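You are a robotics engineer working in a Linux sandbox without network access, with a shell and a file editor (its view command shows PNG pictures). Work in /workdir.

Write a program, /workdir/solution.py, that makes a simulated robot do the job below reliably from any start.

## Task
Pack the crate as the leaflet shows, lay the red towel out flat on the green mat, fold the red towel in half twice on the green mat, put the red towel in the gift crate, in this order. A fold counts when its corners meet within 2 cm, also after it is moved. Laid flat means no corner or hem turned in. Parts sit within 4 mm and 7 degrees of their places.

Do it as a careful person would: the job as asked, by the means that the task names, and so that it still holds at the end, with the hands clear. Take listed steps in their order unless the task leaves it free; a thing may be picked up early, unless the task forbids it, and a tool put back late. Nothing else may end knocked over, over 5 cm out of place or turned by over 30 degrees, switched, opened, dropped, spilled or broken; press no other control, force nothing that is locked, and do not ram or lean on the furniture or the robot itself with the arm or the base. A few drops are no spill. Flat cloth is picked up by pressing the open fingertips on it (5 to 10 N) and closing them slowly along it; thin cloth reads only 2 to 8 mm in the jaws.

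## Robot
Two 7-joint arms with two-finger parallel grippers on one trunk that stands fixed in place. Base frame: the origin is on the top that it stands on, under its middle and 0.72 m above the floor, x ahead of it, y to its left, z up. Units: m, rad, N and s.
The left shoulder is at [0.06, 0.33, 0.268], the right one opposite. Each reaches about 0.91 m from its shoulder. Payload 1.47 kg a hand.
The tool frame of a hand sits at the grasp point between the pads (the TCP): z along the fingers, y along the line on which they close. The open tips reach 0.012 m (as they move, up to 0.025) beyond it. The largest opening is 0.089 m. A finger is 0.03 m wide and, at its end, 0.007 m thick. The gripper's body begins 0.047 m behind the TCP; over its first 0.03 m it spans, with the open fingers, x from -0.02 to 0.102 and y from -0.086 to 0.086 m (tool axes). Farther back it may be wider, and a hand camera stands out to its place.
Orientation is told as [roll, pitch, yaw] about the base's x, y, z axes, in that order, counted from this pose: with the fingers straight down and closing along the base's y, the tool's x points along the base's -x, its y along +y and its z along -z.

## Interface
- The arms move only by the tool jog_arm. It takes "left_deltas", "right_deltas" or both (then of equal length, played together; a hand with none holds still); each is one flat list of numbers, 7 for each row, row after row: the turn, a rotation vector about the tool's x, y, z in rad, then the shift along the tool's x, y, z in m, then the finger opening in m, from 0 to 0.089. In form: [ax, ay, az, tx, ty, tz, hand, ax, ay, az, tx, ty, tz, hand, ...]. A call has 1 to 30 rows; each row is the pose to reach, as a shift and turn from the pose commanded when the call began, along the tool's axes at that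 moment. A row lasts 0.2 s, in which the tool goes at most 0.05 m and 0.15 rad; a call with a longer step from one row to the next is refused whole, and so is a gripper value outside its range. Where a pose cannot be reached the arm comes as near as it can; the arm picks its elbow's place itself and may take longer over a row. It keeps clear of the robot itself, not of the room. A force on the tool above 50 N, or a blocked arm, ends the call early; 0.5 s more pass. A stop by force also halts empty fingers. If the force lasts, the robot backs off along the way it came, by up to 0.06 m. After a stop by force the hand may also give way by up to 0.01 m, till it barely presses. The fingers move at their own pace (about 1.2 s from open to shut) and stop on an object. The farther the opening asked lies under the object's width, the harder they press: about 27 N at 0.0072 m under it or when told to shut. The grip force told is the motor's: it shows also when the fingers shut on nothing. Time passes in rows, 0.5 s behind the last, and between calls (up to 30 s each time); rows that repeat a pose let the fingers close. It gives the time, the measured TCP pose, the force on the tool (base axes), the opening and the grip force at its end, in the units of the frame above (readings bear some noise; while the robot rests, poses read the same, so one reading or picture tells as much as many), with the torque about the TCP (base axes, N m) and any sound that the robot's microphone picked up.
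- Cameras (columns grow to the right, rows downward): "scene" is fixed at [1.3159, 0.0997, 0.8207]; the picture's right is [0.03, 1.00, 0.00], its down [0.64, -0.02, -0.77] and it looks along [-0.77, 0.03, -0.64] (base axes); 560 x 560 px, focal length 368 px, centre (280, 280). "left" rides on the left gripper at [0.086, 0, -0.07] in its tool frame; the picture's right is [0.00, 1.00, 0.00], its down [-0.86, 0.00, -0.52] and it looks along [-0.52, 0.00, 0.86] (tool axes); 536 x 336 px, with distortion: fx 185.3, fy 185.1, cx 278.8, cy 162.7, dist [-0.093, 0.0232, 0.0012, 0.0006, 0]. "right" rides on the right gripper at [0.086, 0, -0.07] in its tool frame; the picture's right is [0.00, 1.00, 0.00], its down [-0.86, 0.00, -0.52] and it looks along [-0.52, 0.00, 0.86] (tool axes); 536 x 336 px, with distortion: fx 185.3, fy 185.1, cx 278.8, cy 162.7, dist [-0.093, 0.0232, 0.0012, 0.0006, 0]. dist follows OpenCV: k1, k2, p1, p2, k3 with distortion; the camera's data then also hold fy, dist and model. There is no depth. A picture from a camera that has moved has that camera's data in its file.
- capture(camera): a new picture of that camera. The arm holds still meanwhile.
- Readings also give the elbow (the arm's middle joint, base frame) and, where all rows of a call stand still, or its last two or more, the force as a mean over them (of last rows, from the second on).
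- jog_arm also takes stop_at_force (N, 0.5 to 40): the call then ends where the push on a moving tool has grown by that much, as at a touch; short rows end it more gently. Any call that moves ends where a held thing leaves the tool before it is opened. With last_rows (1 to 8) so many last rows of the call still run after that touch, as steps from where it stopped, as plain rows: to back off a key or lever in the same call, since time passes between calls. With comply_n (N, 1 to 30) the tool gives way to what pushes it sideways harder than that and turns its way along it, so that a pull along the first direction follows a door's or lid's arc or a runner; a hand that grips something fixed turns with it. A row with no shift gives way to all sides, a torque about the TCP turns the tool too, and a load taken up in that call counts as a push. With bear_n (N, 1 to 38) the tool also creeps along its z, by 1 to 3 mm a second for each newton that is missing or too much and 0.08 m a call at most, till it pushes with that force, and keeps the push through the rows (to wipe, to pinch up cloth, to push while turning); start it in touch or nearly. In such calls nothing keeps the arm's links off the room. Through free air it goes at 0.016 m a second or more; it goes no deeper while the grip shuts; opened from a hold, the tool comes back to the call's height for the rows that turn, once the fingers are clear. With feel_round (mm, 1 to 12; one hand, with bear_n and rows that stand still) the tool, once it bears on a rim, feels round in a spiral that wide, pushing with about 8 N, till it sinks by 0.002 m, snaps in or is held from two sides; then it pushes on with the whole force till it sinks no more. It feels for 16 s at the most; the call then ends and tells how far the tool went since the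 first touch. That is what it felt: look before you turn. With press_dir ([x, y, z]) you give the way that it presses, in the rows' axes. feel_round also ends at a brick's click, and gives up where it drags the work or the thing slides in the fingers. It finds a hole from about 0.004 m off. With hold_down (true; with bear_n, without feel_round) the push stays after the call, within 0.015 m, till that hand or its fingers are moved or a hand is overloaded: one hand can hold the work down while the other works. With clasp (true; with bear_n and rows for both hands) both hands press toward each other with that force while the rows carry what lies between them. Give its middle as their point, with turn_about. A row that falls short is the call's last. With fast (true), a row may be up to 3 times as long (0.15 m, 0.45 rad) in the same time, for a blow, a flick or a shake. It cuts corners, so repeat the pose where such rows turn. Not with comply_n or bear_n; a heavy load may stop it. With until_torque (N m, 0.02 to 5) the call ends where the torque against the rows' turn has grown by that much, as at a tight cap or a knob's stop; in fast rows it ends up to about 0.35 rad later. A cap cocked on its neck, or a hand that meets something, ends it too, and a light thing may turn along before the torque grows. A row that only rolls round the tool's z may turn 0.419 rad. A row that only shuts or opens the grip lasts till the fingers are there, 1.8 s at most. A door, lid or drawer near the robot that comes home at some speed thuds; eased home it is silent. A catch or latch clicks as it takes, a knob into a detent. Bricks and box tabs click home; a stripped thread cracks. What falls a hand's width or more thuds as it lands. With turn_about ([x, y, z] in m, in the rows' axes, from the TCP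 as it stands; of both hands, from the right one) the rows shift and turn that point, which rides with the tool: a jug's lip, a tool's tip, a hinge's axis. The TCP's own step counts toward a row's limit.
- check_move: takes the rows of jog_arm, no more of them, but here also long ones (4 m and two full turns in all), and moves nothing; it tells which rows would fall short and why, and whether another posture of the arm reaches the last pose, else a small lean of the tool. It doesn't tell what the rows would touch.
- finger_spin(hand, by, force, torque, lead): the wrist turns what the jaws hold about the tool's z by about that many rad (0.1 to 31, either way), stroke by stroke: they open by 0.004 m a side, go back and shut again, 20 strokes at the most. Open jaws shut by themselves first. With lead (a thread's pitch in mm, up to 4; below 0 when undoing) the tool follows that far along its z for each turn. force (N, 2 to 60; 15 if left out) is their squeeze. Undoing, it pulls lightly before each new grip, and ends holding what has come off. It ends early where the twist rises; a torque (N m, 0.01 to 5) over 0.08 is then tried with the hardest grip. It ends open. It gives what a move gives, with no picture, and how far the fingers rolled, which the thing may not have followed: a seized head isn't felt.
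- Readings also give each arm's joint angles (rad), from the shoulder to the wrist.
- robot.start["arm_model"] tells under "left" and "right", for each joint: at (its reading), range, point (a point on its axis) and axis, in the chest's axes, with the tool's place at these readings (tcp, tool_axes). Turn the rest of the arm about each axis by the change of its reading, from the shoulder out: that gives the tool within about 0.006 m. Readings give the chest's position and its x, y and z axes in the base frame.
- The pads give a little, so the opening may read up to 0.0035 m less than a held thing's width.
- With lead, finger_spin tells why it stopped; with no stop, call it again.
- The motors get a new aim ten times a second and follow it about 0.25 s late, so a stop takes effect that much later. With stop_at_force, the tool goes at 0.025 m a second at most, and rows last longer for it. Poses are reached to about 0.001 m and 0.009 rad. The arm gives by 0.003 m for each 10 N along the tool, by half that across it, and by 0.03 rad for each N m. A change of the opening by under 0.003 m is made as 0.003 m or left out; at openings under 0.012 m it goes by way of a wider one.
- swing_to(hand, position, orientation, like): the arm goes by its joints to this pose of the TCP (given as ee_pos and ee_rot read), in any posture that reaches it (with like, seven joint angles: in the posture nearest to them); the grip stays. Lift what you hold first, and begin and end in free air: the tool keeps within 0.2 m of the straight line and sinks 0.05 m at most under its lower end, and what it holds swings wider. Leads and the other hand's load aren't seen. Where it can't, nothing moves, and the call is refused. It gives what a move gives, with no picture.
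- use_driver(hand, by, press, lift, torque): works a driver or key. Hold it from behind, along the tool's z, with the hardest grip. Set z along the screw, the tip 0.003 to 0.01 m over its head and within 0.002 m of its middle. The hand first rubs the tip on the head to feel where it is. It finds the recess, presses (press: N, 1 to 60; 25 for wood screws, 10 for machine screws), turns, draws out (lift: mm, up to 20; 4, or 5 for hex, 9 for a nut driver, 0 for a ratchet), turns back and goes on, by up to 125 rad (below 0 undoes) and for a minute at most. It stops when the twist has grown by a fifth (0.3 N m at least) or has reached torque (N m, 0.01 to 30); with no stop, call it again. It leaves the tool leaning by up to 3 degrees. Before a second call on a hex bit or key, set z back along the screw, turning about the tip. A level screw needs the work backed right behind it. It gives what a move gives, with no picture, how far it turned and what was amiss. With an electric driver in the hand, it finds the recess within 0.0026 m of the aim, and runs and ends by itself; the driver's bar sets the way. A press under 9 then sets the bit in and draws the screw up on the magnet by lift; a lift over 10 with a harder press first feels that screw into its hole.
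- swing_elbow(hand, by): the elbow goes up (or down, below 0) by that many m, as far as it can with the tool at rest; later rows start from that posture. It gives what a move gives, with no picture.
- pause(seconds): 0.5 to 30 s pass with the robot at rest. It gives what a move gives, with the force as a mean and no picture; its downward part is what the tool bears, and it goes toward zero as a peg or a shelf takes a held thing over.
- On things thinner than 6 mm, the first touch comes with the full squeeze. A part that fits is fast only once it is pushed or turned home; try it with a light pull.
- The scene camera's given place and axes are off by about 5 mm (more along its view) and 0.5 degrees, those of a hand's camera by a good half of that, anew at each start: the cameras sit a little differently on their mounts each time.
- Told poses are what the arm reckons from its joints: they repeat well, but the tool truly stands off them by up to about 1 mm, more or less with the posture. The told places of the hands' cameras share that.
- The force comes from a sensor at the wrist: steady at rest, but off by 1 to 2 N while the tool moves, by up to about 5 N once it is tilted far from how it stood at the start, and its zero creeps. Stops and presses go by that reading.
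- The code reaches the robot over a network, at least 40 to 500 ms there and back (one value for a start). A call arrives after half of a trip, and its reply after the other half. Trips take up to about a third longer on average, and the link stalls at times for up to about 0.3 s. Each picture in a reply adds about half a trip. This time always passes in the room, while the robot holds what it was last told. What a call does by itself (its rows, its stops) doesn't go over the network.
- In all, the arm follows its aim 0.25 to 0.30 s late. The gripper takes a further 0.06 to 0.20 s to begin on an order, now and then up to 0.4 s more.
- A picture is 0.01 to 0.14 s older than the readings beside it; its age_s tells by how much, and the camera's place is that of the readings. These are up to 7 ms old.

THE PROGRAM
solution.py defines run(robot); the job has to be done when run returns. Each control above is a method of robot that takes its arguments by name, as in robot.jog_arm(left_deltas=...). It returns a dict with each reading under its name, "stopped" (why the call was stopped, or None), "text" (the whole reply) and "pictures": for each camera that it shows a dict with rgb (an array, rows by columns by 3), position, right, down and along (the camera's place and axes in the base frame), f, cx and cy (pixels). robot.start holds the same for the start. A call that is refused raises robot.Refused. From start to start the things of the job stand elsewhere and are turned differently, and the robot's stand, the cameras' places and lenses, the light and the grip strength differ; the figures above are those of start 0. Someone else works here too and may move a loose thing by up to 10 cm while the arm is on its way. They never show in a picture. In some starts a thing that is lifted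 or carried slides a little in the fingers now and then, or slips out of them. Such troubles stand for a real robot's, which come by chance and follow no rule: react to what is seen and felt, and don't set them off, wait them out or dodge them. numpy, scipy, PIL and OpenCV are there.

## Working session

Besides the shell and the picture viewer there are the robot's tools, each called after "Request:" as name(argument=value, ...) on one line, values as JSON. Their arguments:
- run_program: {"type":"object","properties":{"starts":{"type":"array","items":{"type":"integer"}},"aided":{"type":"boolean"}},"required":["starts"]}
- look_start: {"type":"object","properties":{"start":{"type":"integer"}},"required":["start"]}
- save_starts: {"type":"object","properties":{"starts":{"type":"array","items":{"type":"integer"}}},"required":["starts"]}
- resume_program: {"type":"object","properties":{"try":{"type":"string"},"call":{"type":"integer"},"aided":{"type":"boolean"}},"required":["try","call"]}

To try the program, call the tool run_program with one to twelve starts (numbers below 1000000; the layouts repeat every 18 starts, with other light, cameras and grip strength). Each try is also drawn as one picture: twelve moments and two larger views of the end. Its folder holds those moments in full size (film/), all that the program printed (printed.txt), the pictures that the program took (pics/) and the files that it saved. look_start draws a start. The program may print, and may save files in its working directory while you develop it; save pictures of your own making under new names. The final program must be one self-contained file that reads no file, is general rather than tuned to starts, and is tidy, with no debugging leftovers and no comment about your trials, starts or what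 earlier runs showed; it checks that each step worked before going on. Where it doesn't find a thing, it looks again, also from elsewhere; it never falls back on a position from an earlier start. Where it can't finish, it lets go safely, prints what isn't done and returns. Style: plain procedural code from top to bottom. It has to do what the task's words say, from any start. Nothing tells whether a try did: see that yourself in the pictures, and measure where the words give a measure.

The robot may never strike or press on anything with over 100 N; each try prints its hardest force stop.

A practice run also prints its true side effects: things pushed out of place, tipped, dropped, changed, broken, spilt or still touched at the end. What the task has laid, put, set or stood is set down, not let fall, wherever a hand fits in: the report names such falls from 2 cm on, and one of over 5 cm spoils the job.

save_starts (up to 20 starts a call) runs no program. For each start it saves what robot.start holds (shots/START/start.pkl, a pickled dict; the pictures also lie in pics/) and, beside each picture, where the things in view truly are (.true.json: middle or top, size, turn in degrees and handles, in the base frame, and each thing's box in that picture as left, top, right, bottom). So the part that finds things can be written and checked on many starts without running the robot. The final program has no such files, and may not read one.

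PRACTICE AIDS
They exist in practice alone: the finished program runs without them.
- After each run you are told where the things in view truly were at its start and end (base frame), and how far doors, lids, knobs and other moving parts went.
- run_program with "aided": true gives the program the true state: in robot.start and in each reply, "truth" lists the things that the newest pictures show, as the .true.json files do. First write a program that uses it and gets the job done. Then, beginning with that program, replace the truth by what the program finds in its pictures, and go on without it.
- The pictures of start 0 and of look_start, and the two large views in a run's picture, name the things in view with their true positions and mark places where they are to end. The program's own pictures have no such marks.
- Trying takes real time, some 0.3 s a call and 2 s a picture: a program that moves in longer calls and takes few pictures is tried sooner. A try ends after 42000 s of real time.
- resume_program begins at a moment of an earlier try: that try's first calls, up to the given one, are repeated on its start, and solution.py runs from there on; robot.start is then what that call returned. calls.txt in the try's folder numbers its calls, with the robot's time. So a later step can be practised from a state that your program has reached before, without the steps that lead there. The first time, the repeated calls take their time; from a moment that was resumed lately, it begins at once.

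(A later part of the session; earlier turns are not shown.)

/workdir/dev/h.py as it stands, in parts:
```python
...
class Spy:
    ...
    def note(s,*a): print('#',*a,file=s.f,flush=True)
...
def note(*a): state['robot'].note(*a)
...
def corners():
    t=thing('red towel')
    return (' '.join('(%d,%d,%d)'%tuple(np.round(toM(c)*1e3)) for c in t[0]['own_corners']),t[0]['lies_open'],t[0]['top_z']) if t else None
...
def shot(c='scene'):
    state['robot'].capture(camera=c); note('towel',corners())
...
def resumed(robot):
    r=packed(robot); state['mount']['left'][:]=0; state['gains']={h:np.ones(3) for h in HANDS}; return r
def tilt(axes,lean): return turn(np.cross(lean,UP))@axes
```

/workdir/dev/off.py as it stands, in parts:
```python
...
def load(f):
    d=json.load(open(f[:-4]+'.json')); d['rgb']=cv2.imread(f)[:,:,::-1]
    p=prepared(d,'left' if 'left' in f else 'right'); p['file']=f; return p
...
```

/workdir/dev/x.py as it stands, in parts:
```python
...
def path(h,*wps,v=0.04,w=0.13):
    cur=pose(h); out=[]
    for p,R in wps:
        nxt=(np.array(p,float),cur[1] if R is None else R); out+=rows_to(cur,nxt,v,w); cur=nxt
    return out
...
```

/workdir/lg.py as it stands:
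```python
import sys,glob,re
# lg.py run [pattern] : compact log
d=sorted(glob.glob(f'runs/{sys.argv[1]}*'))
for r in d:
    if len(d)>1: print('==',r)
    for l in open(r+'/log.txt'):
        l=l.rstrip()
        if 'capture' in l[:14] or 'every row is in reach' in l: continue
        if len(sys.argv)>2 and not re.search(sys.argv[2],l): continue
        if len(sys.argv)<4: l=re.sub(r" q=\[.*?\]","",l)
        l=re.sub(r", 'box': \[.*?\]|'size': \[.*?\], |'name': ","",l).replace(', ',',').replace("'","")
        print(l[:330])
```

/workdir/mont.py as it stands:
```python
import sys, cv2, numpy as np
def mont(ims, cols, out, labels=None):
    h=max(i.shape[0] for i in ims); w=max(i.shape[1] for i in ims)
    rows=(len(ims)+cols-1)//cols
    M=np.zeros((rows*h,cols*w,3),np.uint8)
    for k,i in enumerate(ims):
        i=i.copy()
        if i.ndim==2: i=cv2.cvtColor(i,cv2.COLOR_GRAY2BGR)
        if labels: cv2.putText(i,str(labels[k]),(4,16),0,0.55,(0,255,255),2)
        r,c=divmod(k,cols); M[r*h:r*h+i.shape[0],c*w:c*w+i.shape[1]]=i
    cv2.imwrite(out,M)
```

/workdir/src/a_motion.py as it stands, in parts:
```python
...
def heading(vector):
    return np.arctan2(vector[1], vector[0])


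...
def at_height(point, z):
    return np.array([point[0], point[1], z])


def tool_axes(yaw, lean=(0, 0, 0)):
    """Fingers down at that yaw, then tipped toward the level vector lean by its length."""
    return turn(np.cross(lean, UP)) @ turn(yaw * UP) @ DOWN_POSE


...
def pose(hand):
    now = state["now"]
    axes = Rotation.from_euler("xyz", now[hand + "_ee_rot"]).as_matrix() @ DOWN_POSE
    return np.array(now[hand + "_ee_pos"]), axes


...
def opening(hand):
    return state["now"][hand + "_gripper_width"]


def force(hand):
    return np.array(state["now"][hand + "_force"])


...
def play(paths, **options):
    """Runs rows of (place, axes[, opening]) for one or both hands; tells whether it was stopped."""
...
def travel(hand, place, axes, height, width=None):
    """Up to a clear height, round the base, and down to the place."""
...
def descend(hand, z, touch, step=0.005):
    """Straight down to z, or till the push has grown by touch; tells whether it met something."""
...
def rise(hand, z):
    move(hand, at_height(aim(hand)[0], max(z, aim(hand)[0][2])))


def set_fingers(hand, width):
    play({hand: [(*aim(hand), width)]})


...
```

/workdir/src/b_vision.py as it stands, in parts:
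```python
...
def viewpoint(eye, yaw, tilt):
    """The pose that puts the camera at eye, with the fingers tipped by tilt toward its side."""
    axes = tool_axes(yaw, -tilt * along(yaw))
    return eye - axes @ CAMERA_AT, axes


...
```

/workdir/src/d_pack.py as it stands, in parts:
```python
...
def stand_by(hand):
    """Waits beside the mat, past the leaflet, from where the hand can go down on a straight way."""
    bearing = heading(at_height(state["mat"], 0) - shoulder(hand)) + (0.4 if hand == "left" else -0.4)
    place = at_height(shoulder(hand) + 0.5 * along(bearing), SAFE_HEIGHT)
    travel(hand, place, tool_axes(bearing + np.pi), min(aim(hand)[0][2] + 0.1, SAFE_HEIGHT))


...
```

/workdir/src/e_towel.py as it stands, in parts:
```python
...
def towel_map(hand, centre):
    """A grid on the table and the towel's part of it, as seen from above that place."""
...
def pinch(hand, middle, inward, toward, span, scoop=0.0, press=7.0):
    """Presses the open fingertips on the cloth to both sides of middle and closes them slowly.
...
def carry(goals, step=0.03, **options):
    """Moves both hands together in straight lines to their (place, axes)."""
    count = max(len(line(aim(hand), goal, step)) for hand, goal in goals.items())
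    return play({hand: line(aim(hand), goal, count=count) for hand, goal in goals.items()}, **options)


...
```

```bash
cd /workdir && cat src/d_pack.py; ls dev; cat shots/4/pics/*scene*.true.json | python -c "
import json,sys
d=json.load(sys.stdin)
for t in (d if isinstance(d,list) else d.get('things',d)):
    if 'towel' in t['name']: print(t)
"
```

```text
# ---------------------------------------------------------------- looking round

LOOK_HEIGHT, CARRY_HEIGHT = 0.34, 0.19


def look_round(bearings):
    pictures = []
    for hand, angles in bearings.items():
        for bearing in np.radians(angles):
            place = at_height(shoulder(hand) + 0.4 * along(bearing), LOOK_HEIGHT)
            travel(hand, place, tool_axes(bearing + np.pi, 0.6 * along(bearing)), LOOK_HEIGHT, OPEN)
            pictures.append(look(hand))
    return pictures


def park(hand):
    bearing = np.radians(15 if hand == "left" else -15)
    travel(hand, at_height(shoulder(hand) + 0.33 * along(bearing), SAFE_HEIGHT),
           tool_axes(bearing + np.pi), SAFE_HEIGHT)


def stand_by(hand):
    """Waits beside the mat, past the leaflet, from where the hand can go down on a straight way."""
    bearing = heading(at_height(state["mat"], 0) - shoulder(hand)) + (0.4 if hand == "left" else -0.4)
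    place = at_height(shoulder(hand) + 0.5 * along(bearing), SAFE_HEIGHT)
    travel(hand, place, tool_axes(bearing + np.pi), min(aim(hand)[0][2] + 0.1, SAFE_HEIGHT))


def views_round(hand, place, z, height):
    """Pictures of a place from its four sides, as far as the arm reaches them."""
    yaws = sorted(place[2] + np.pi / 2 * np.arange(4),
                  key=lambda yaw: (yaw - heading(at_height(place, 0) - shoulder(hand))) % (2 * np.pi))
    pictures = []
    for yaw, eye_z in zip(yaws, z + np.array([0.0, 0.03, -0.02, 0.01])):
        view = viewpoint(at_height(place, eye_z), yaw, 0.35)
        if wrist_turn(hand, view[0], yaw) < 2.7 and can_reach(hand, *view):
            travel(hand, *view, height, OPEN)
            pictures.append(look(hand))
    return pictures


def measure_crate(hand, guess):
    """Finds which way round the crate stands and, on its edges, how the hand's camera sits."""
    pictures = views_round(hand, guess, 0.25, 0.15)
    outline = crate_outline()
    guesses = [shifted(guess, 0, y, yaw) for yaw in (0, np.pi) for y in (-0.012, 0, 0.012)]
    place = best_fit(pictures[:1], outline, "wood", guesses, (9, 5, 3, 2))[0]
    place = fit(pictures, outline, "wood", place, (8, 6, 4), calibrate=True)[0]
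    place = best_fit(pictures, outline, "wood", [place, shifted(place, 0, 0, np.pi)], (2, 1.5))[0]
    place, share = fit(pictures, outline, "wood", place, (3, 2, 1.5), calibrate=True)
    note("crate", place, share, state["mount"][hand] * 1e3, len(pictures))
    if share < 0.6:
        raise Trouble("the crate was not found")
    state["crate"] = place


# ---------------------------------------------------------------- boards

GRIP_DEPTH = 0.002      # of the grasp point under a board's top edge
PLAY = 0.00075          # of a board in its slot, to each side


def grip_offset(name):
    """How far from a board's middle it is taken, so that its near end stays in the camera's view."""
    return max(0.0, BOARDS[name][1] / 2 - 0.092)


def refine_board(pictures, name, guess):
    guesses = [shifted(guess, x, 0) for x in (0, -0.01, 0.01)]
    place, share = best_fit(pictures, board_outline(name, RACK_TOP), BOARDS[name][0], guesses, (7, 4, 2.5, 1.5))
    note(name, place, share)
    return place


def measure_boards(hand, guess):
    """Looks at the rack from close by. Each place's yaw points to the short dividers' notches."""
    pictures = views_round(hand, guess, 0.26, CARRY_HEIGHT)
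    area = (guess, 0.25)
    long = refine_board(pictures, "long divider", spot_boards(pictures, "long divider", area)[0])
    shorts = [refine_board(pictures, "first short divider", place)
              for place in spot_boards(pictures, "first short divider", area, [long[2]], 2)]
    for place in shorts:
        notch = [np.array([[at_height(shifted(place, x, 0), z) for z in (0.012, 0.018, 0.024)]])
                 for x in (0.034, -0.034)]
        ahead, behind = (sum(sample(contrast(picture, "yellow"), project(picture, points)).sum()
                             for picture in pictures) for points in notch)
        note("notch", ahead, behind)
        place[2] += np.pi * (ahead > behind)
    middle = np.r_[np.mean(shorts, 0)[:2], shorts[0][2]]
    greeting = refine_board(pictures, "greeting board", shifted(middle, 0.11, 0, np.pi / 2))
    state["places"].update(zip(BOARDS, (long, *shorts, greeting)))


def place_in_crate(name):
    return shifted(state["crate"], *PLACES[name])


def follow_crate(hand):
    """Measures the crate from where the hand is; if it has been moved, finds it again from above."""
    picture = look(hand)
    place, share = fit([picture], crate_outline(), "wood", state["crate"], (7, 5, 3, 2, 1.5))
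    note("crate", place * 1e3, round(share, 2))
    if share > 0.5:
        state["crate"] = place
        return picture
    raise Trouble("the crate was lost")


def board_yaws(hand, name):
    """The yaws for taking a board and for putting it in that turn the wrist least."""
    source, goal = state["places"][name], place_in_crate(name)
    pairs = [(source[2] + a, goal[2] + b) for a in (0, np.pi) for b in (0, np.pi) if a == b or "short" not in name]
    return min(pairs, key=lambda pair: max(wrist_turn(hand, at_height(place, 0), yaw)
                                           for place, yaw in zip((source, goal), pair)))


def take_board(hand, name, yaw):
    colour, _, height = BOARDS[name]
    top, place = RACK_TOP + height, state["places"][name]
    travel(hand, at_height(place, top + 0.045) - grip_offset(name) * along(yaw), tool_axes(yaw),
           CARRY_HEIGHT, 0.025)
    place, share = fit([look(hand)], board_outline(name, RACK_TOP), colour, place, (4, 2.5, 1.5))
    note(name, place, share)
    yaw += wrap(place[2] - yaw, np.pi)
    move(hand, at_height(place, top + 0.03) - grip_offset(name) * along(yaw), tool_axes(yaw))
    if descend(hand, top - GRIP_DEPTH, 4.0):
        raise Trouble(f"the fingers met something at the {name}")
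    set_fingers(hand, 0.0)


def held_frame(picture):
    """The frame of a held board's top, from the place of its middle along the tool's x."""
    axes = picture["told"][1] @ CAMERA_AXES.T
    place = picture["told"][0] - axes @ CAMERA_AT

    def frame(hold):
        return place + axes @ [hold[0], 0, -GRIP_DEPTH], axes @ DOWN_POSE
    return frame


def grip_pose(place, hold, z):
    """The hand's pose that brings the middle of a held board over a place (x, y, yaw)."""
    return at_height(place, z) + hold * along(place[2]), tool_axes(place[2])


def entering(gaps, softness):
    """The chance of each end to enter its slot, for a board that is off by (along, across, skew)."""
    ends = np.array([-1, 1])
    lengthwise, across = gaps[..., :1] * ends, np.abs(gaps[..., 1:2] + gaps[..., 2:] * ends)
    return expit((PLAY - lengthwise) / softness) * expit((PLAY - across) / softness)


def slide_in(hand, name, place, hold):
    """Lowers a held board to the crate's floor. Each end that catches tells where its slot is not."""
    _, length, height = BOARDS[name]
    foot = height - GRIP_DEPTH
    slots = state["chance"].normal(size=(500, 3)) * [0.0007, 0.0007, 0.0004 if name in DIVIDERS else 0.0001]
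    suits, belief = entering(slots[:, None] - slots, 0.0003).prod(-1), np.ones(len(slots))
    z = aim(hand)[0][2] - 0.006
    for _ in range(25):
        x, y, skew = slots[np.argmax(suits @ belief)]
        play({hand: [(at_height(aim(hand)[0], z + 0.003), aim(hand)[1]),
                     grip_pose(shifted(place, x, y, 2 * skew / length), hold, z + 0.003)]})
        unloaded = wrench(hand)
        descend(hand, FLOOR + foot - 0.004, 1.8, step=0.0015)
        tcp, axes = pose(hand)
        z = tcp[2]
        off = (tcp + axes @ [hold, 0, foot] - at_height(place, 0)) @ turn(place[2] * UP)
        off[2] = wrap(yaw_and_lean(axes)[0] - place[2]) * length / 2
        if z - foot < FLOOR + 0.012:
            note("IN", name, round(z - foot, 4), off * 1e3)
            return True
        move(hand, aim(hand)[0] - 0.002 * UP, step=0.001)
        push, torque = (wrench(hand) - unloaded) @ axes
        if push[2] < -1.0:
            contact = hold - (foot * push[0] - torque[1]) / push[2]
            caught = contact * np.array([-1, 1]) > -0.27 * length
            belief *= (1 - 0.95 * caught * entering(off - slots, 0.00015)).prod(-1)
            note("foot", round(z - foot, 4), off * 1e3, round(push[2], 1), round(contact, 3))
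    return False


def put_board(hand, name, yaw):
    colour, _, height = BOARDS[name]
    hold, z = -grip_offset(name), FLOOR + 0.05 + 0.012 + height - GRIP_DEPTH

    def goal():
        place = place_in_crate(name)
        return np.r_[place[:2], yaw + wrap(place[2] - yaw, np.pi)]

    travel(hand, *grip_pose(goal(), hold, z), CARRY_HEIGHT)
    picture = follow_crate(hand)
    (seen,), share = fit([picture], board_outline(name, -height), colour, [hold], (6, 3, 1.5), held_frame(picture))
    note("hold", round(seen * 1e3, 2), round(share, 2), [(t["centre"], t["tilt"], t["foot_top_z"]) for t in thing(name.replace("first ", "").replace("second ", ""))], pose(hand)[0])
    hold = seen if name in DIVIDERS else hold
    if not slide_in(hand, name, goal(), hold):
        raise Trouble(f"the {name} did not go in")
    set_fingers(hand, 0.012)
    rise(hand, z)


# ---------------------------------------------------------------- tins

TIN_GRIP_DEPTH = 0.004


def leaning(yaw, lean):
    """Fingers down, tipped toward the camera's side, so that the hand's body stays high."""
    return tool_axes(yaw, -lean * along(yaw))


def tin_grip(hand, name):
    """A yaw and lean that reach a tin and keep the open fingers off its neighbours."""
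    place = at_height(state["places"][name], TINS[name][1] - TIN_GRIP_DEPTH)
    others = [at_height(other, place[2]) for key, other in state["places"].items() if key != name]
    out = place - shoulder(hand)

    def cost(grip):
        tips = [place + side * 0.05 * along(grip[0] + np.pi / 2) for side in (-1, 1)]
        room = min([0.075] + [norm(tip - other) for tip in tips for other in others])
        return grip[1] + 0.1 * wrist_turn(hand, place, grip[0]) - 40 * room

    grips = [(heading(out) + np.pi + aside, lean) for aside in np.radians(np.arange(-90, 91, 15))
             for lean in (0.0, 0.2, 0.4, 0.6) if norm(out[:2]) < 0.7 + 0.27 * lean * np.cos(aside)]
    for yaw, lean in sorted(grips, key=cost)[:12]:
        if can_reach(hand, place, leaning(yaw, lean)):
            return yaw, lean
    raise Trouble(f"the {name} is out of reach")


def take_tin(hand, name):
    colour, height = TINS[name]
    yaw, lean = tin_grip(hand, name)
    axes, place = leaning(yaw, lean), state["places"][name]
    travel(hand, at_height(place, height) - 0.07 * axes[:, 2], axes, CARRY_HEIGHT, OPEN)
    picture = look(hand)
    place, share = fit([picture], tin_outline(name, 0.0), colour, place[:2], (14, 8, 4, 2), round_frame)
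    note(name, place, share, yaw, lean, thing(name))
    grip = at_height(place, height - TIN_GRIP_DEPTH)
    move(hand, grip - 0.04 * axes[:, 2], width=0.075)
    if move(hand, grip, step=0.005, stop_at_force=4.0):
        raise Trouble(f"the fingers met something at the {name}")
    set_fingers(hand, TIN_WIDTH - 0.008)
    del state["places"][name]
    return lean


def round_frame(place):
    return at_height(place, 0), np.eye(3)


def put_tin(hand, name, lean):
    colour, height = TINS[name]
    seated = FLOOR + height - TIN_GRIP_DEPTH
    goal = at_height(place_in_crate(name), seated)
    yaws = sorted(state["crate"][2] + np.pi / 2 * np.arange(4), key=lambda yaw: wrist_turn(hand, goal, yaw))
    yaw = next(yaw for yaw in yaws if can_reach(hand, goal, leaning(yaw, lean)))
    axes = leaning(yaw, lean)
    travel(hand, goal + 0.07 * UP, axes, CARRY_HEIGHT)
    picture = follow_crate(hand)
    tcp = held_frame(picture)(np.zeros(3))[0]
    place, share = fit([picture], tin_outline(name, tcp[2] - GRIP_DEPTH + TIN_GRIP_DEPTH - height), colour, tcp[:2], (6, 3, 2), round_frame)
    note(name, "held", (place - tcp[:2]) * 1e3, share, yaw, thing(name))
    goal = at_height(place_in_crate(name), seated)
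    move(hand, goal + 0.06 * UP)
    descend(hand, seated - 0.004, 3.0, step=0.003)
    set_fingers(hand, TIN_WIDTH + 0.006)
    rise(hand, seated + 0.06)
__pycache__
crate_fit.npy
fit.py
h.py
kin.py
off.py
state0.pkl
t1.py
t2.py
t3.py
tools.py
x.py
{'name': 'red towel', 'centre': [0.341, 0.31, 0.024], 'corners': [[0.275, 0.389, 0.008], [0.23, 0.349, 0.027], [0.481, 0.24, 0.004], [0.472, 0.301, 0.007]], 'top_z': 0.06, 'own_corners': [[0.371, 0.285, 0.006], [0.25, 0.334, 0.004], [0.396, 0.256, 0.041], [0.481, 0.24, 0.004]], 'lies_open': 0.23, 'box': [262, 253, 316, 332]}
```

```bash
cd /workdir && cat > solution.py <<'EOF'
import sys; sys.path.insert(0,'/workdir')
from dev.h import *
def expose(hand,edge,inw,toward,span=0.06,by=0.04,press=7):
    side=np.cross(inw,UP); axes=tool_axes(heading(side if side@toward<0 else -side))
    mid=edge+(0.014+span/2)*inw
    travel(hand,at_height(mid,0.06),axes,0.12,span); descend(hand,0.034,press); z=aim(hand)[0][2]
    ws=np.r_[[span]*4,np.linspace(span,span-by,9)[1:],[span-by]*2]
    play({hand:[(at_height(mid+(span-w)/2*inw,z),axes,w) for w in ws]},bear_n=press); rise(hand,0.1)
@guarded
def run(robot):
    r=resumed(robot)
    v=0.027
    expose('left',M(-0.022,v),-U,V); shot('left')
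    travel('left',*viewpoint(M(-0.06,0.02,0.2),rad(-45)+np.pi,0.35),0.12,0.042); shot('left')
    pinch('left',M(-0.031,v),V,U,0.042); shot('left'); pinch('right',M(-0.211,v),V,-U,0.042); shot()
    (pr,ar),(pl,al)=aim('right'),aim('left')
    def go(v,z,lean,step=0.03):
        carry({'right':(M(toM(pr)[0],v,z),tilt(ar,lean)),'left':(M(toM(pl)[0],v,z),tilt(al,lean))},step)
    go(v,0.12,0*V); go(-0.07,0.19,0*V); r.pause(seconds=1.5); shot(); shot('left')
    go(-0.08,0.16,0*V); go(-0.04,0.115,0.2*V,0.015); shot()
    go(0.06,0.04,0.5*V,0.02); shot('left')
    play({h:[(*aim(h),0.03)] for h in HANDS}); carry({h:(aim(h)[0]+0.08*UP,aim(h)[1]) for h in HANDS}); stand_by('right')
    cells,cloth=towel_map('left',M(-0.1,0.0)); note('fold',corners())
    travel('left',*viewpoint(M(-0.1,0.02,0.2),rad(-45),0.35),0.12,OPEN); shot('left')
EOF
cat tl.sh show.py
```

```text
#!/bin/bash
# notes and alarms only
python lg.py $1 '^#|short by|leant|left the|slip|\[the|stopped' | sed -E 's/ r=\[[^]]*\]//; s/ T=\[[^]]*\]//; s/; the commanded pose.*//; s/approached as far as the arm can//' | cut -c1-${2:-200}
import sys,glob,cv2,os
from mont import mont
# show.py run cam scale cols [first last]
run,cam=sys.argv[1],sys.argv[2]; sc=float(sys.argv[3]); cols=int(sys.argv[4])
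d=glob.glob(f'runs/{run}*')[0]
f=sorted(x for x in glob.glob(d+'/pics/*.png') if any(c in os.path.basename(x) for c in cam.split(',')))
if len(sys.argv)>5: f=f[int(sys.argv[5]):(int(sys.argv[6]) if len(sys.argv)>6 else None)]
mont([cv2.resize(cv2.imread(x),None,fx=sc,fy=sc,interpolation=cv2.INTER_CUBIC if sc>1 else cv2.INTER_AREA) for x in f],cols,'viz/a.png',[os.path.basename(x)[:-4] for x in f]); print(len(f))
```

Request:
resume_program(try="042_start4", call=145, aided=true)

```text
start 4: the program ran to its end; ended at 393 s after 37 calls; force stops 0; side effects: none; picture: runs/047_start4/film.png
truly, at the start (base frame, m): long divider middle [0.544, 0.056, 0.031], turned -135.0 degrees; short divider middle [0.47, 0.067, 0.031], turned -135.0 degrees; short divider middle [0.428, 0.11, 0.031], turned -135.0 degrees; greeting board middle [0.527, 0.166, 0.049], turned 135.0 degrees; tea tin middle [0.633, 0.214, 0.035], turned 68.0 degrees; candle tin middle [0.66, 0.045, 0.031], turned -8.0 degrees; cocoa tin middle [0.594, 0.297, 0.033], turned 142.0 degrees; red towel middle [0.341, 0.31, 0.024], its own corners [[0.371, 0.285, 0.006], [0.25, 0.334, 0.004], [0.396, 0.256, 0.041], [0.481, 0.24, 0.004]], 23% lying open; green mat top [0.29, 0.368, 0.003], turned 135.0 degrees; gift crate top [0.064, 0.686, 0.005], turned 135.0 degrees; gift crate leaflet middle [0.378, -0.112, 0.133], turned 135.0 degrees
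truly, at the end (base frame, m): long divider middle [0.544, 0.056, 0.031], turned -135.0 degrees; short divider middle [0.47, 0.067, 0.031], turned -135.0 degrees; short divider middle [0.428, 0.11, 0.031], turned -135.0 degrees; greeting board middle [0.527, 0.166, 0.049], turned 135.0 degrees; tea tin middle [0.633, 0.214, 0.035], turned 68.0 degrees; candle tin middle [0.66, 0.045, 0.031], turned -8.0 degrees; cocoa tin middle [0.594, 0.297, 0.033], turned 142.0 degrees; red towel middle [0.403, 0.231, 0.021], its own corners [[0.422, 0.246, 0.006], [0.451, 0.267, 0.004], [0.284, 0.228, 0.004], [0.291, 0.244, 0.004]], 20% lying open; green mat top [0.29, 0.368, 0.003], turned 135.0 degrees; gift crate top [0.064, 0.686, 0.005], turned 135.0 degrees; gift crate leaflet middle [0.378, -0.112, 0.133], turned 135.0 degrees
```

```bash
cd /workdir && ./tl.sh 047; rm -f viz/a.png; python show.py 047 left,scene 0.9 3
```

```text
4 jog_a t=321.6 (2) l n=2 p=[0.3693,0.3268,0.0965] F=[0.6,0.5,0.3] w=0.0191 g=0.1  [stopped in row 2 (left hand): the held thing left the tool
# towel ((-23,151,3) (-29,168,1) (-18,-112,1) (-26,-91,21),0.51,0.024)
# towel ((-23,151,3) (-29,168,1) (-18,-112,1) (-26,-91,21),0.51,0.024)
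# pinched left (-31,27,0) 0.0 23.0
# towel ((-23,151,3) (-28,165,1) (-19,-111,1) (-24,-74,22),0.5,0.026)
# pinched right (-211,27,0) 0.0023 10.3
# towel ((-32,155,3) (-29,163,1) (-35,-112,1) (-40,-77,24),0.47,0.047)
# towel ((-180,6,3) (-185,42,1) (-86,-103,1) (-90,-83,3),0.17,0.179)
# towel ((-180,6,3) (-185,42,1) (-86,-103,1) (-90,-83,3),0.17,0.179)
# towel ((-180,5,3) (-185,42,1) (-86,-103,1) (-93,-86,14),0.18,0.106)
29 jog_a t=376.5 (11) l n=7 p=[0.3403,0.3733,0.0579] F=[0.3,0.6,0.3] w=0.0 g=23.0  ["left hand out of reach,: row 6 (row 6: the arm would meet the robots body; short by 0.008 m and 0.017 rad)"]
29 jog_a t=376.5 (11) r n=7 p=[0.4704,0.2518,0.0522] F=[0.2,0.1,0.5] w=0.0023 g=10.6  ["left hand out of reach,: row 6 (row 6: the arm would meet the robots body; short by 0.008 m and 0.017 rad)"]
# towel ((-180,7,2) (-185,42,1) (-94,-103,1) (-91,-87,9),0.19,0.055)
# fold ((-180,7,3) (-185,42,1) (-95,-103,1) (-88,-87,1),0.2,0.056)
# towel ((-180,7,3) (-185,42,1) (-95,-103,1) (-88,-87,1),0.2,0.056)
11
```

View /workdir/viz/a.png

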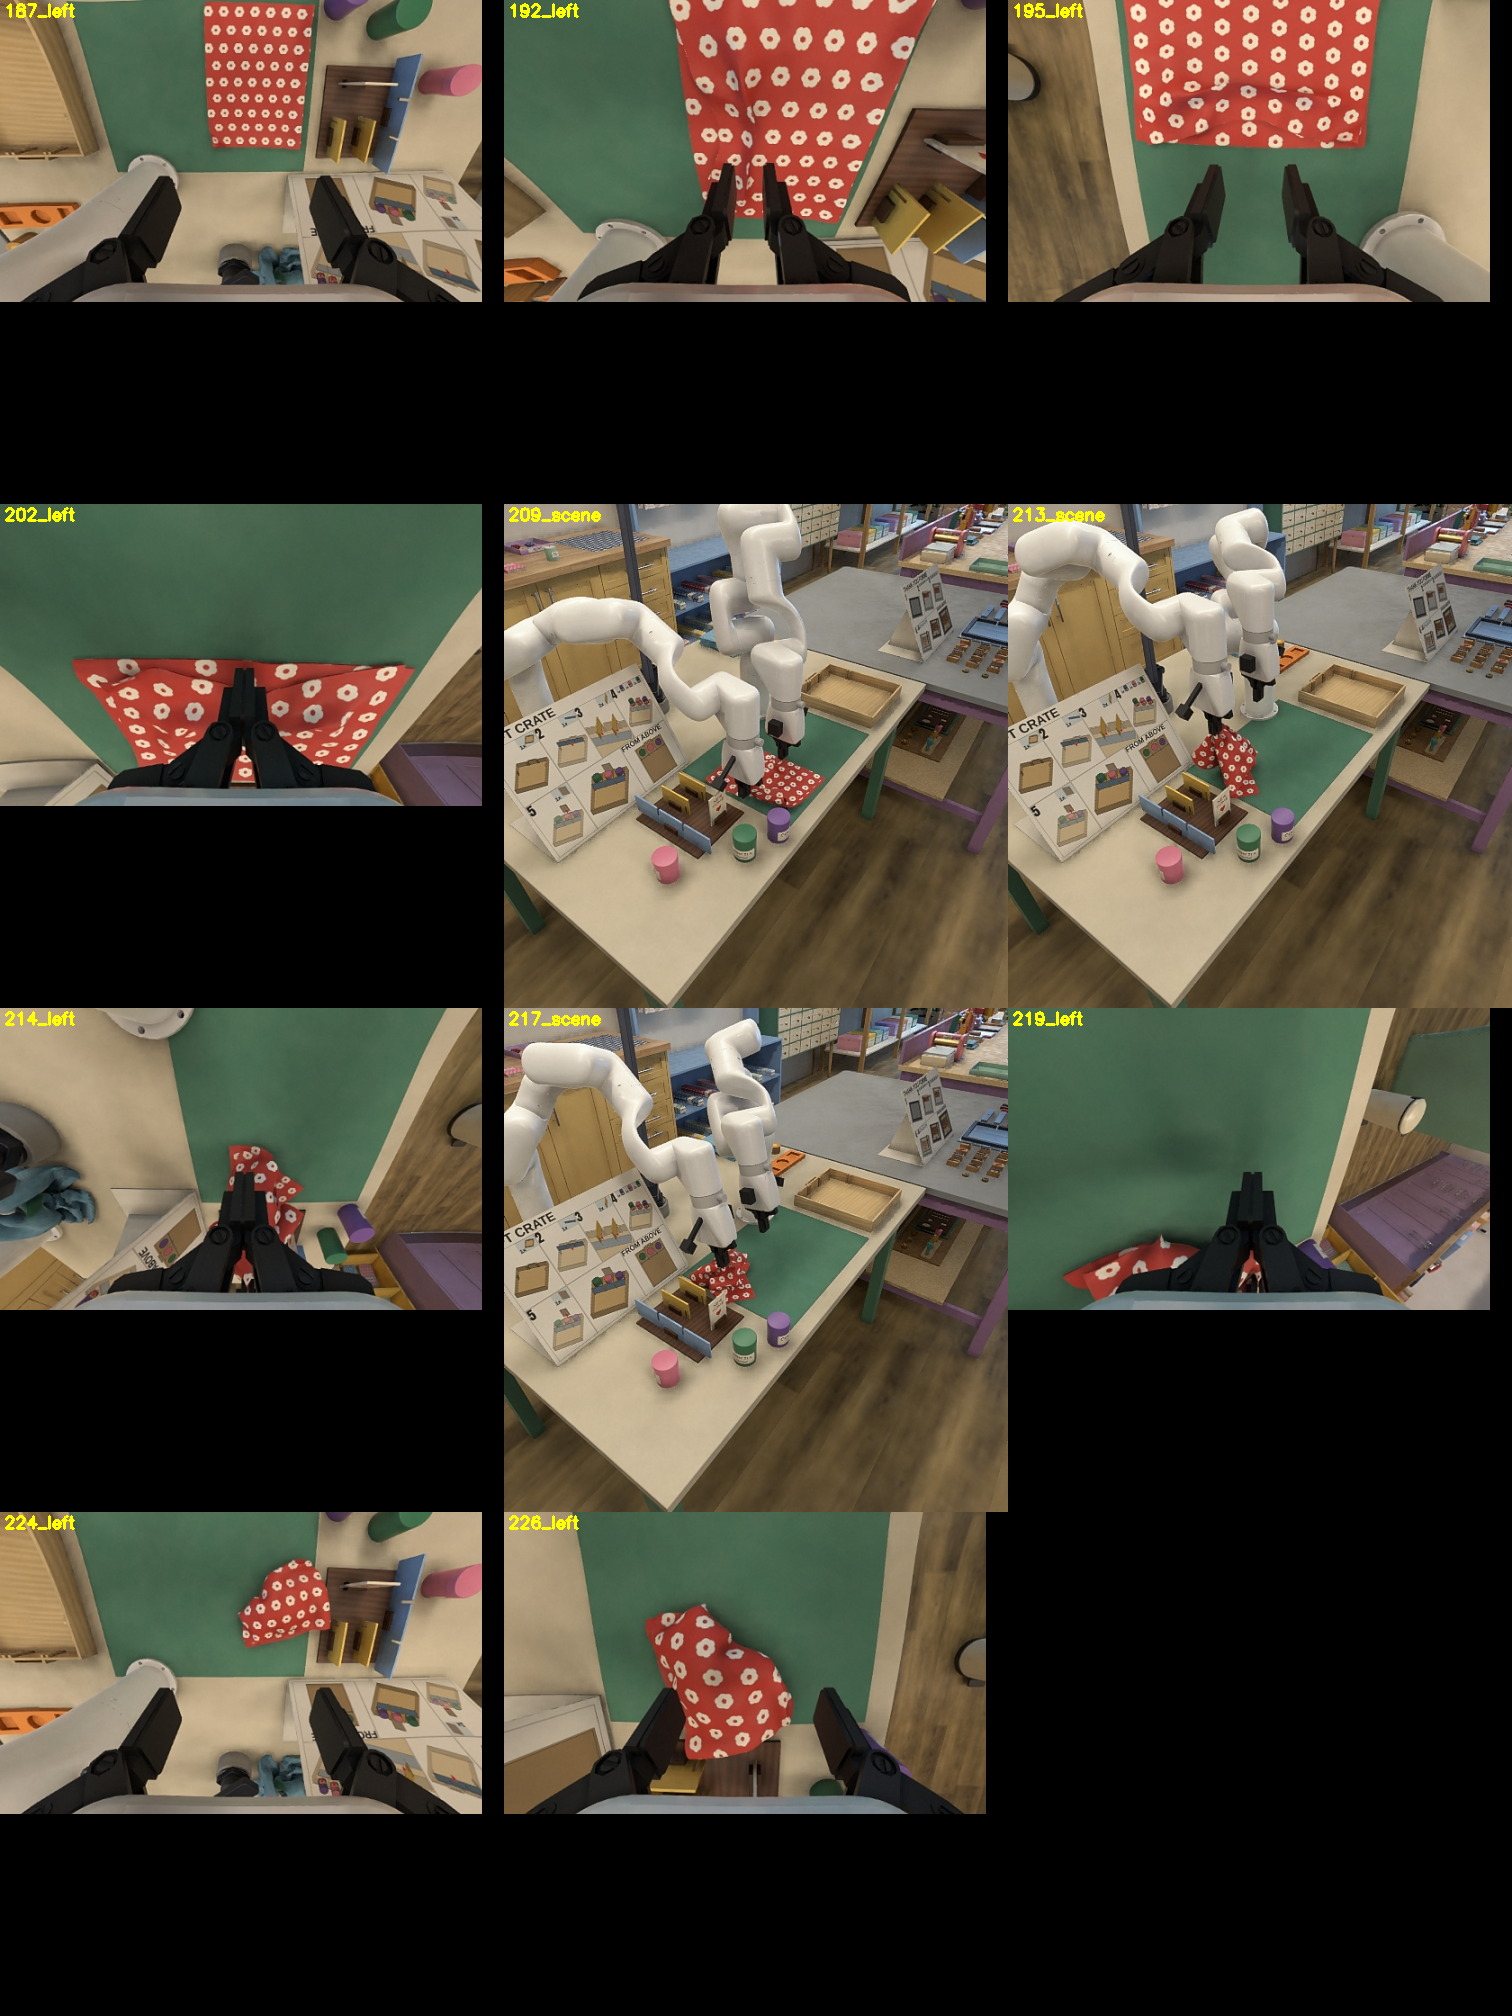

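```bash
cd /workdir && python - <<'EOF'
import cv2,numpy as np
d='runs/047_start4/pics/'
a=cv2.imread(d+'195_left.png')[60:190,130:430]; b=cv2.imread(d+'202_left.png')[150:280,120:420]
cv2.imwrite('viz/a.png',cv2.resize(np.vstack([a,b]),None,fx=3,fy=3,interpolation=cv2.INTER_CUBIC))
EOF
sed -n 1,22p runs/047_start4/log.txt | sed -E 's/ q=\[[^]]*\]//' | cut -c1-210
```

```text
1 jog_a t=314.7 (2) l n=7 p=[0.3552, 0.3414, 0.0604] r=[-0.004, -0.002, -2.356] F=[0.6, 0.3, 0.3] T=[-0.06, 0.06, 0.0] w=0.0601 g=0.1  
2 jog_a t=316.7 (1) l n=6 p=[0.3556, 0.3414, 0.0339] r=[-0.004, 0.0, -2.356] F=[0.4, 0.4, 0.3] T=[-0.08, 0.05, 0.0] w=0.0601 g=0.0 {'stop_at_force': 7} 
3 jog_a t=320.4 (9) l n=14 p=[0.3694, 0.3278, 0.03] r=[-0.007, 0.005, -2.349] F=[-2.0, 2.9, 9.0] T=[0.04, 0.1, 0.01] w=0.0195 g=1.1 {'bear_n': 7} 
4 jog_a t=321.6 (2) l n=2 p=[0.3693, 0.3268, 0.0965] r=[-0.003, 0.005, -2.351] F=[0.6, 0.5, 0.3] T=[-0.08, 0.06, 0.0] w=0.0191 g=0.1  ['stopped in row 2 (left hand): the held thing left the tool; the commanded 
5 capture {'camera': 'left'}
# towel ('(-23,151,3) (-29,168,1) (-18,-112,1) (-26,-91,21)', 0.51, 0.024)
6 jog_a t=325.9 (3) l n=15 p=[0.3066, 0.3799, 0.1074] r=[-0.002, 0.351, 2.353] F=[0.2, 0.3, 0.2] T=[-0.04, 0.02, -0.01] w=0.0419 g=0.0  
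7 swing t=327.4 (1) l n=0 p=[0.3066, 0.3802, 0.1079] r=[-0.002, 0.349, 2.354] F=[0.5, 0.6, 0.4] T=[-0.05, 0.07, -0.03] w=0.0419 g=0.1 {'by': 0.3} ['left hand out of reach, approached as far as the arm can: row 
8 capture {'camera': 'left'}
# towel ('(-23,151,3) (-29,168,1) (-18,-112,1) (-26,-91,21)', 0.51, 0.024)
9 jog_a t=334.3 (5) l n=28 p=[0.3311, 0.364, 0.0601] r=[-0.005, 0.0, -0.786] F=[0.6, 0.5, 0.2] T=[-0.08, 0.09, -0.01] w=0.0419 g=0.1  
10 swing t=336.0 (1) l n=0 p=[0.3307, 0.3652, 0.0601] r=[-0.004, 0.0, -0.787] F=[0.6, 0.5, 0.1] T=[-0.09, 0.07, 0.0] w=0.0419 g=0.1 {'by': 0.3} ['left hand out of reach, approached as far as the arm can: row 1'
11 jog_a t=338.0 (2) l n=6 p=[0.3313, 0.365, 0.0337] r=[-0.005, 0.0, -0.787] F=[0.5, 0.4, 0.3] T=[-0.06, 0.05, -0.01] w=0.0419 g=0.1 {'stop_at_force': 7.0} 
12 jog_a t=343.6 (15) l n=15 p=[0.3316, 0.3644, 0.0285] r=[0.0, -0.005, -0.782] F=[-9.2, 0.2, 32.1] T=[-0.31, 0.16, -0.1] w=0.0 g=23.0 {'bear_n': 7.0} 
13 jog_a t=344.6 (3) l n=1 p=[0.3303, 0.3646, 0.0387] r=[0.0, -0.003, -0.782] F=[0.4, 0.6, 0.0] T=[-0.09, 0.06, -0.01] w=0.0 g=23.0  
# pinched left (-31,27,0) 0.0 23.0
14 capture {'camera': 'left'}
# towel ('(-23,151,3) (-28,165,1) (-19,-111,1) (-24,-74,22)', 0.5, 0.026)
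15 jog_a t=348.8 (3) r n=15 p=[0.4579, 0.2379, 0.0603] r=[0.002, -0.003, 2.358] F=[-0.3, 0.5, 0.1] T=[-0.07, -0.05, -0.02] w=0.0416 g=0.1  
16 swing t=350.5 (1) r n=0 p=[0.4599, 0.2375, 0.0607] r=[0.0, 0.0, 2.354] F=[0.2, 0.0, 0.5] T=[-0.03, 0.02, -0.01] w=0.0416 g=0.0 {'by': 0.3} ['right hand out of reach, approached as far as the arm can: row 1']
17 jog_a t=352.5 (3) r n=6 p=[0.4588, 0.238, 0.0337] r=[0.0, -0.002, 2.356] F=[0.0, 0.2, 0.3] T=[-0.04, -0.01, 0.0] w=0.0416 g=0.0 {'stop_at_force': 7.0} 
18 jog_a t=362.6 (38) r n=15 p=[0.4586, 0.2392, 0.0304] r=[-0.009, 0.002, 2.362] F=[1.8, 0.7, 7.0] T=[-0.02, -0.07, -0.02] w=0.0023 g=11.0 {'bear_n': 7.0} 
```

View /workdir/viz/a.png

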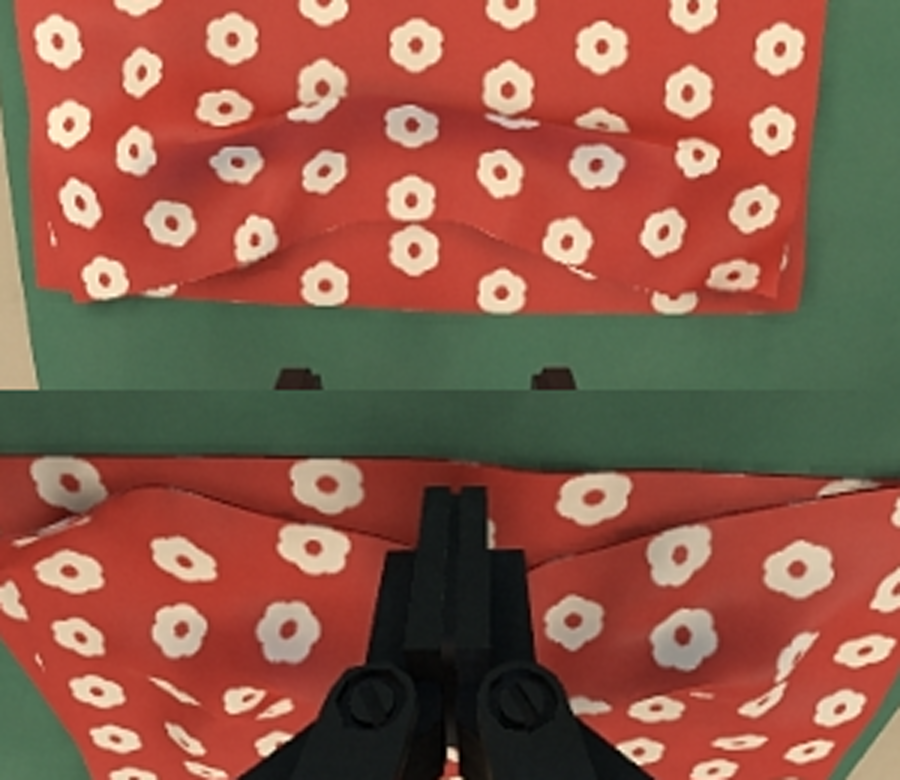

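```bash
cd /workdir && cat > solution.py <<'EOF'
import sys; sys.path.insert(0,'/workdir')
from dev.h import *
def expose(hand,edge,inw,toward,span=0.06,by=0.04,press=7):
    side=np.cross(inw,UP); axes=tool_axes(heading(side if side@toward<0 else -side))
    mid=edge+(0.014+span/2)*inw
    travel(hand,at_height(mid,0.06),axes,0.12,span); descend(hand,0.034,press); z=aim(hand)[0][2]
    ws=np.r_[[span]*4,np.linspace(span,span-by,9)[1:],[span-by]*2]
    play({hand:[(at_height(mid+(span-w)/2*inw,z),axes,w) for w in ws]},bear_n=press); rise(hand,0.1)
@guarded
def run(robot):
    r=resumed(robot); h='left'
    v=0.027
    travel(h,M(0.08,0.08,0.05),tool_axes(rad(-135)),0.12,OPEN)
    for w in (0.089,0.075,0.06,0.045,0.03,0.015,0.0):
        set_fingers(h,w); descend(h,0.005,3,step=0.0015); note('w',w,pose(h)[0][2],force(h)[2]); rise(h,aim(h)[0][2]+0.008)
    expose('left',M(-0.022,v),-U,V)
    axes=tool_axes(rad(-45)); mid=M(-0.035,v)
    travel(h,at_height(mid,0.04),axes,0.12,0.05); descend(h,0.015,3,step=0.0015); note('touch',pose(h)[0][2],force(h)[2])
    for w in (0.05,0.042,0.034,0.026,0.018,0.01,0.0):
        w0=state['asked'][h]
        play({h:[(at_height(mid,aim(h)[0][2]),axes,x) for x in (w0,(w0+w)/2,w,w)]},bear_n=7); note('close',w,opening(h),pose(h)[0][2],force(h)[2],state['now']['left_grip_force']); r.capture(camera=h)
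    rise(h,0.08); shot('left'); note(opening(h))
EOF
```

```text
(no output)
```

Request:
resume_program(try="042_start4", call=145, aided=true)

```text
start 4: the program ran to its end; ended at 385 s after 44 calls; force stops 0; side effects: gc towel is still touched; picture: runs/048_start4/film.png
truly, at the start (base frame, m): long divider middle [0.544, 0.056, 0.031], turned -135.0 degrees; short divider middle [0.47, 0.067, 0.031], turned -135.0 degrees; short divider middle [0.428, 0.11, 0.031], turned -135.0 degrees; greeting board middle [0.527, 0.166, 0.049], turned 135.0 degrees; tea tin middle [0.633, 0.214, 0.035], turned 68.0 degrees; candle tin middle [0.66, 0.045, 0.031], turned -8.0 degrees; cocoa tin middle [0.594, 0.297, 0.033], turned 142.0 degrees; red towel middle [0.341, 0.31, 0.024], its own corners [[0.371, 0.285, 0.006], [0.25, 0.334, 0.004], [0.396, 0.256, 0.041], [0.481, 0.24, 0.004]], 23% lying open; green mat top [0.29, 0.368, 0.003], turned 135.0 degrees; gift crate top [0.064, 0.686, 0.005], turned 135.0 degrees; gift crate leaflet middle [0.378, -0.112, 0.133], turned 135.0 degrees
truly, at the end (base frame, m): long divider middle [0.544, 0.056, 0.031], turned -135.0 degrees; short divider middle [0.47, 0.067, 0.031], turned -135.0 degrees; short divider middle [0.428, 0.11, 0.031], turned -135.0 degrees; greeting board middle [0.527, 0.166, 0.049], turned 135.0 degrees; tea tin middle [0.633, 0.214, 0.035], turned 68.0 degrees; candle tin middle [0.66, 0.045, 0.031], turned -8.0 degrees; cocoa tin middle [0.594, 0.297, 0.033], turned 142.0 degrees; red towel middle [0.39, 0.306, 0.009], its own corners [[0.393, 0.449, 0.004], [0.429, 0.466, 0.004], [0.225, 0.276, 0.004], [0.262, 0.317, 0.017]], 49% lying open; green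 mat top [0.29, 0.368, 0.003], turned 135.0 degrees; gift crate top [0.064, 0.686, 0.005], turned 135.0 degrees; gift crate leaflet middle [0.378, -0.112, 0.133], turned 135.0 degrees; gift crate middle [0.032, 0.654, 0.021], turned 135.0 degrees
```

```bash
cd /workdir && ./tl.sh 048; python - <<'EOF'
import cv2,numpy as np,glob
from mont import mont
f=sorted(glob.glob('runs/048_start4/pics/*left.png'))[1:]
mont([cv2.resize(cv2.imread(x)[140:270,150:410],None,fx=1.5,fy=1.5,interpolation=cv2.INTER_CUBIC) for x in f],4,'viz/a.png',[x[-12:-4] for x in f])
EOF
```

```text
3 jog_a t=322.5 (5) l n=30 p=[0.2895,0.4817,0.0151] F=[0.4,0.3,1.0] w=0.0888 g=0.2 {stop_at_force: 3} ["stopped in row 28 (left hand): the force on the tool changed by as much as was asked
# w 0.089 0.0151 1.0
6 jog_a t=326.6 (1) l n=13 p=[0.2897,0.4818,0.0202] F=[0.6,0.2,0.4] w=0.0752 g=0.3 {stop_at_force: 3} ["stopped in row 4 (left hand): the force on the tool changed by as much as was asked
# w 0.075 0.0202 0.4
9 jog_a t=330.8 (1) l n=16 p=[0.2895,0.4815,0.0242] F=[0.6,0.6,0.8] w=0.0601 g=0.2 {stop_at_force: 3} ["stopped in row 5 (left hand): the force on the tool changed by as much as was asked
# w 0.06 0.0242 0.8
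12 jog_a t=335.1 (1) l n=18 p=[0.2898,0.4817,0.0265] F=[0.7,0.3,0.5] w=0.0449 g=0.2 {stop_at_force: 3} ["stopped in row 6 (left hand): the force on the tool changed by as much as was asked
# w 0.045 0.0265 0.5
15 jog_a t=339.6 (1) l n=20 p=[0.2898,0.4816,0.0277] F=[0.4,0.6,0.7] w=0.03 g=0.3 {stop_at_force: 3} ["stopped in row 6 (left hand): the force on the tool changed by as much as was asked
# w 0.03 0.0277 0.7
18 jog_a t=344.2 (1) l n=21 p=[0.2897,0.4818,0.028] F=[0.3,0.6,0.5] w=0.0149 g=0.0 {stop_at_force: 3} ["stopped in row 7 (left hand): the force on the tool changed by as much as was asked
# w 0.015 0.028 0.5
21 jog_a t=348.9 (1) l n=21 p=[0.2895,0.4817,0.0269] F=[0.5,0.6,0.3] w=0.0 g=22.3 {stop_at_force: 3} ["stopped in row 8 (left hand): the force on the tool changed by as much as was asked
# w 0.0 0.0269 0.3
26 jog_a t=359.4 (2) l n=2 p=[0.3687,0.3261,0.0968] F=[0.4,0.4,0.2] w=0.0191 g=0.1  [stopped in row 2 (left hand): the held thing left the tool
28 jog_a t=366.5 (6) l n=17 p=[0.3341,0.3628,0.0282] F=[0.0,0.5,2.0] w=0.0505 g=0.3 {stop_at_force: 3} ["stopped in row 11 (left hand): the force on the tool changed by as much as was asked
# touch 0.0282 2.0
# close 0.05 0.0505 0.0279 6.3 1.0
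# close 0.042 0.0416 0.0287 7.2 2.6
# close 0.034 0.0337 0.0295 5.1 1.0
# close 0.026 0.0261 0.0299 5.5 1.3
# close 0.018 0.0182 0.0302 4.5 0.5
# close 0.01 0.0096 0.0299 4.7 0.0
# close 0.0 0.0007 0.0293 9.4 27.8
# towel ((-16,130,1) (-29,168,1) (-19,-111,1) (-16,-56,14),0.49,0.057)
# 0.0007
```

View /workdir/viz/a.png

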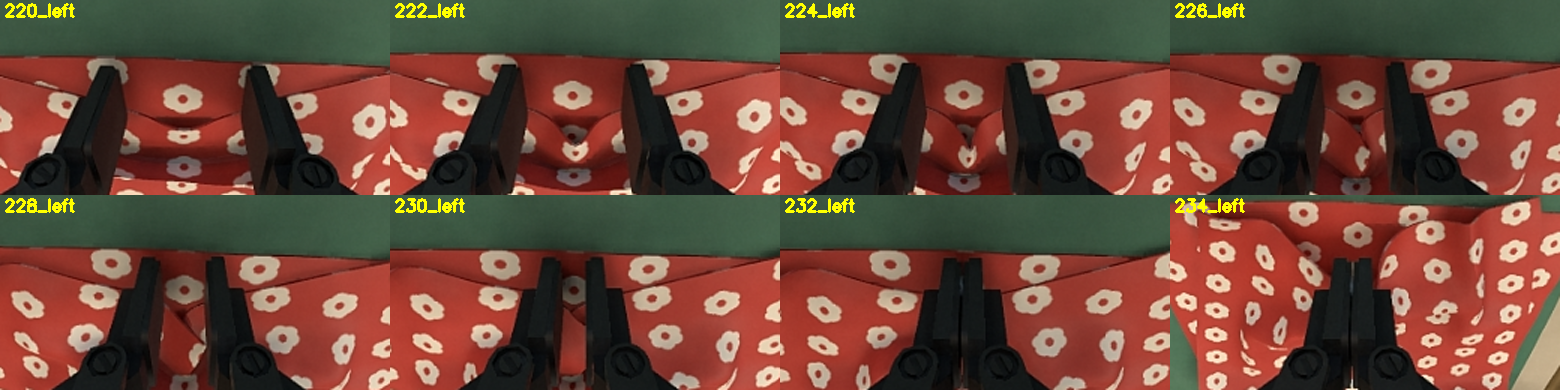

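```bash
cd /workdir && cat > solution.py <<'EOF'
import sys; sys.path.insert(0,'/workdir')
from dev.h import *
def ext(w): return np.interp(w,[0.015,0.03,0.045,0.06,0.075,0.089],[0.025,0.0247,0.0235,0.0212,0.0172,0.0121])
def sweep(hand,middle,axes,span,end=0.0,shift=np.zeros(3),press=7):
    tips=lambda w,z: at_height(middle+(span-w)/2*shift,z)-ext(w)*axes[:,2]
    travel(hand,tips(span,0.022),axes,0.12,span); descend(hand,0.015,3,step=0.0015)
    z=(aim(hand)[0]+ext(span)*axes[:,2])[2]
    ws=np.r_[[span]*3,np.linspace(span,end,int((span-end)/0.005)+1)[1:],[end]*2]
    play({hand:[(tips(w,z),axes,w) for w in ws]},bear_n=press); note('swept',hand,opening(hand),force(hand),state['now'][hand+'_grip_force'])
    rise(hand,0.045)
@guarded
def run(robot):
    r=resumed(robot)
    v=0.027
    sweep('left',M(-0.022-0.044,v),tool_axes(rad(-135)),0.06,0.02,-U)
    sweep('left',M(-0.022-0.026,v),tool_axes(rad(-45),-0.25*U),0.05); shot('left')
    sweep('right',M(-0.211,v),tool_axes(rad(135)),0.05); shot()
    (pr,ar),(pl,al)=aim('right'),aim('left')
    def go(v,z,lean,step=0.03):
        carry({'right':(M(toM(pr)[0],v,z),tilt(ar,lean)),'left':(M(toM(pl)[0],v,z),tilt(al,lean))},step)
    go(v,0.12,0*V); go(-0.07,0.19,0*V); r.pause(seconds=1.5); shot(); shot('left')
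    go(-0.08,0.16,0*V); go(-0.04,0.115,0.1*V,0.015); shot()
    go(0.06,0.04,0.3*V,0.02); shot('left')
    play({h:[(*aim(h),0.03)] for h in HANDS}); carry({h:(aim(h)[0]+0.08*UP,aim(h)[1]) for h in HANDS}); stand_by('right')
    cells,cloth=towel_map('left',M(-0.1,0.0)); note('fold',corners())
    travel('left',*viewpoint(M(-0.1,0.02,0.2),rad(-45),0.35),0.12,OPEN); shot('left')
EOF
cat > crop.py <<'EOF'
# crop.py run cols [first last]: hand pictures whole, scene pictures cropped to the mat
import sys,glob,cv2,os
from mont import mont
d=glob.glob(f'runs/{sys.argv[1]}*')[0]
f=sorted(glob.glob(d+'/pics/*.png'))
if len(sys.argv)>3: f=f[int(sys.argv[3]):(int(sys.argv[4]) if len(sys.argv)>4 else None)]
def get(x):
    a=cv2.imread(x)
    return cv2.resize(a[190:360,160:430],(400,252),interpolation=cv2.INTER_CUBIC) if 'scene' in x else cv2.resize(a[:280,46:490],(400,252),interpolation=cv2.INTER_AREA)
mont([get(x) for x in f],int(sys.argv[2]),'viz/a.png',[os.path.basename(x)[:-4] for x in f]); print(len(f))
EOF
```

```text
(no output)
```

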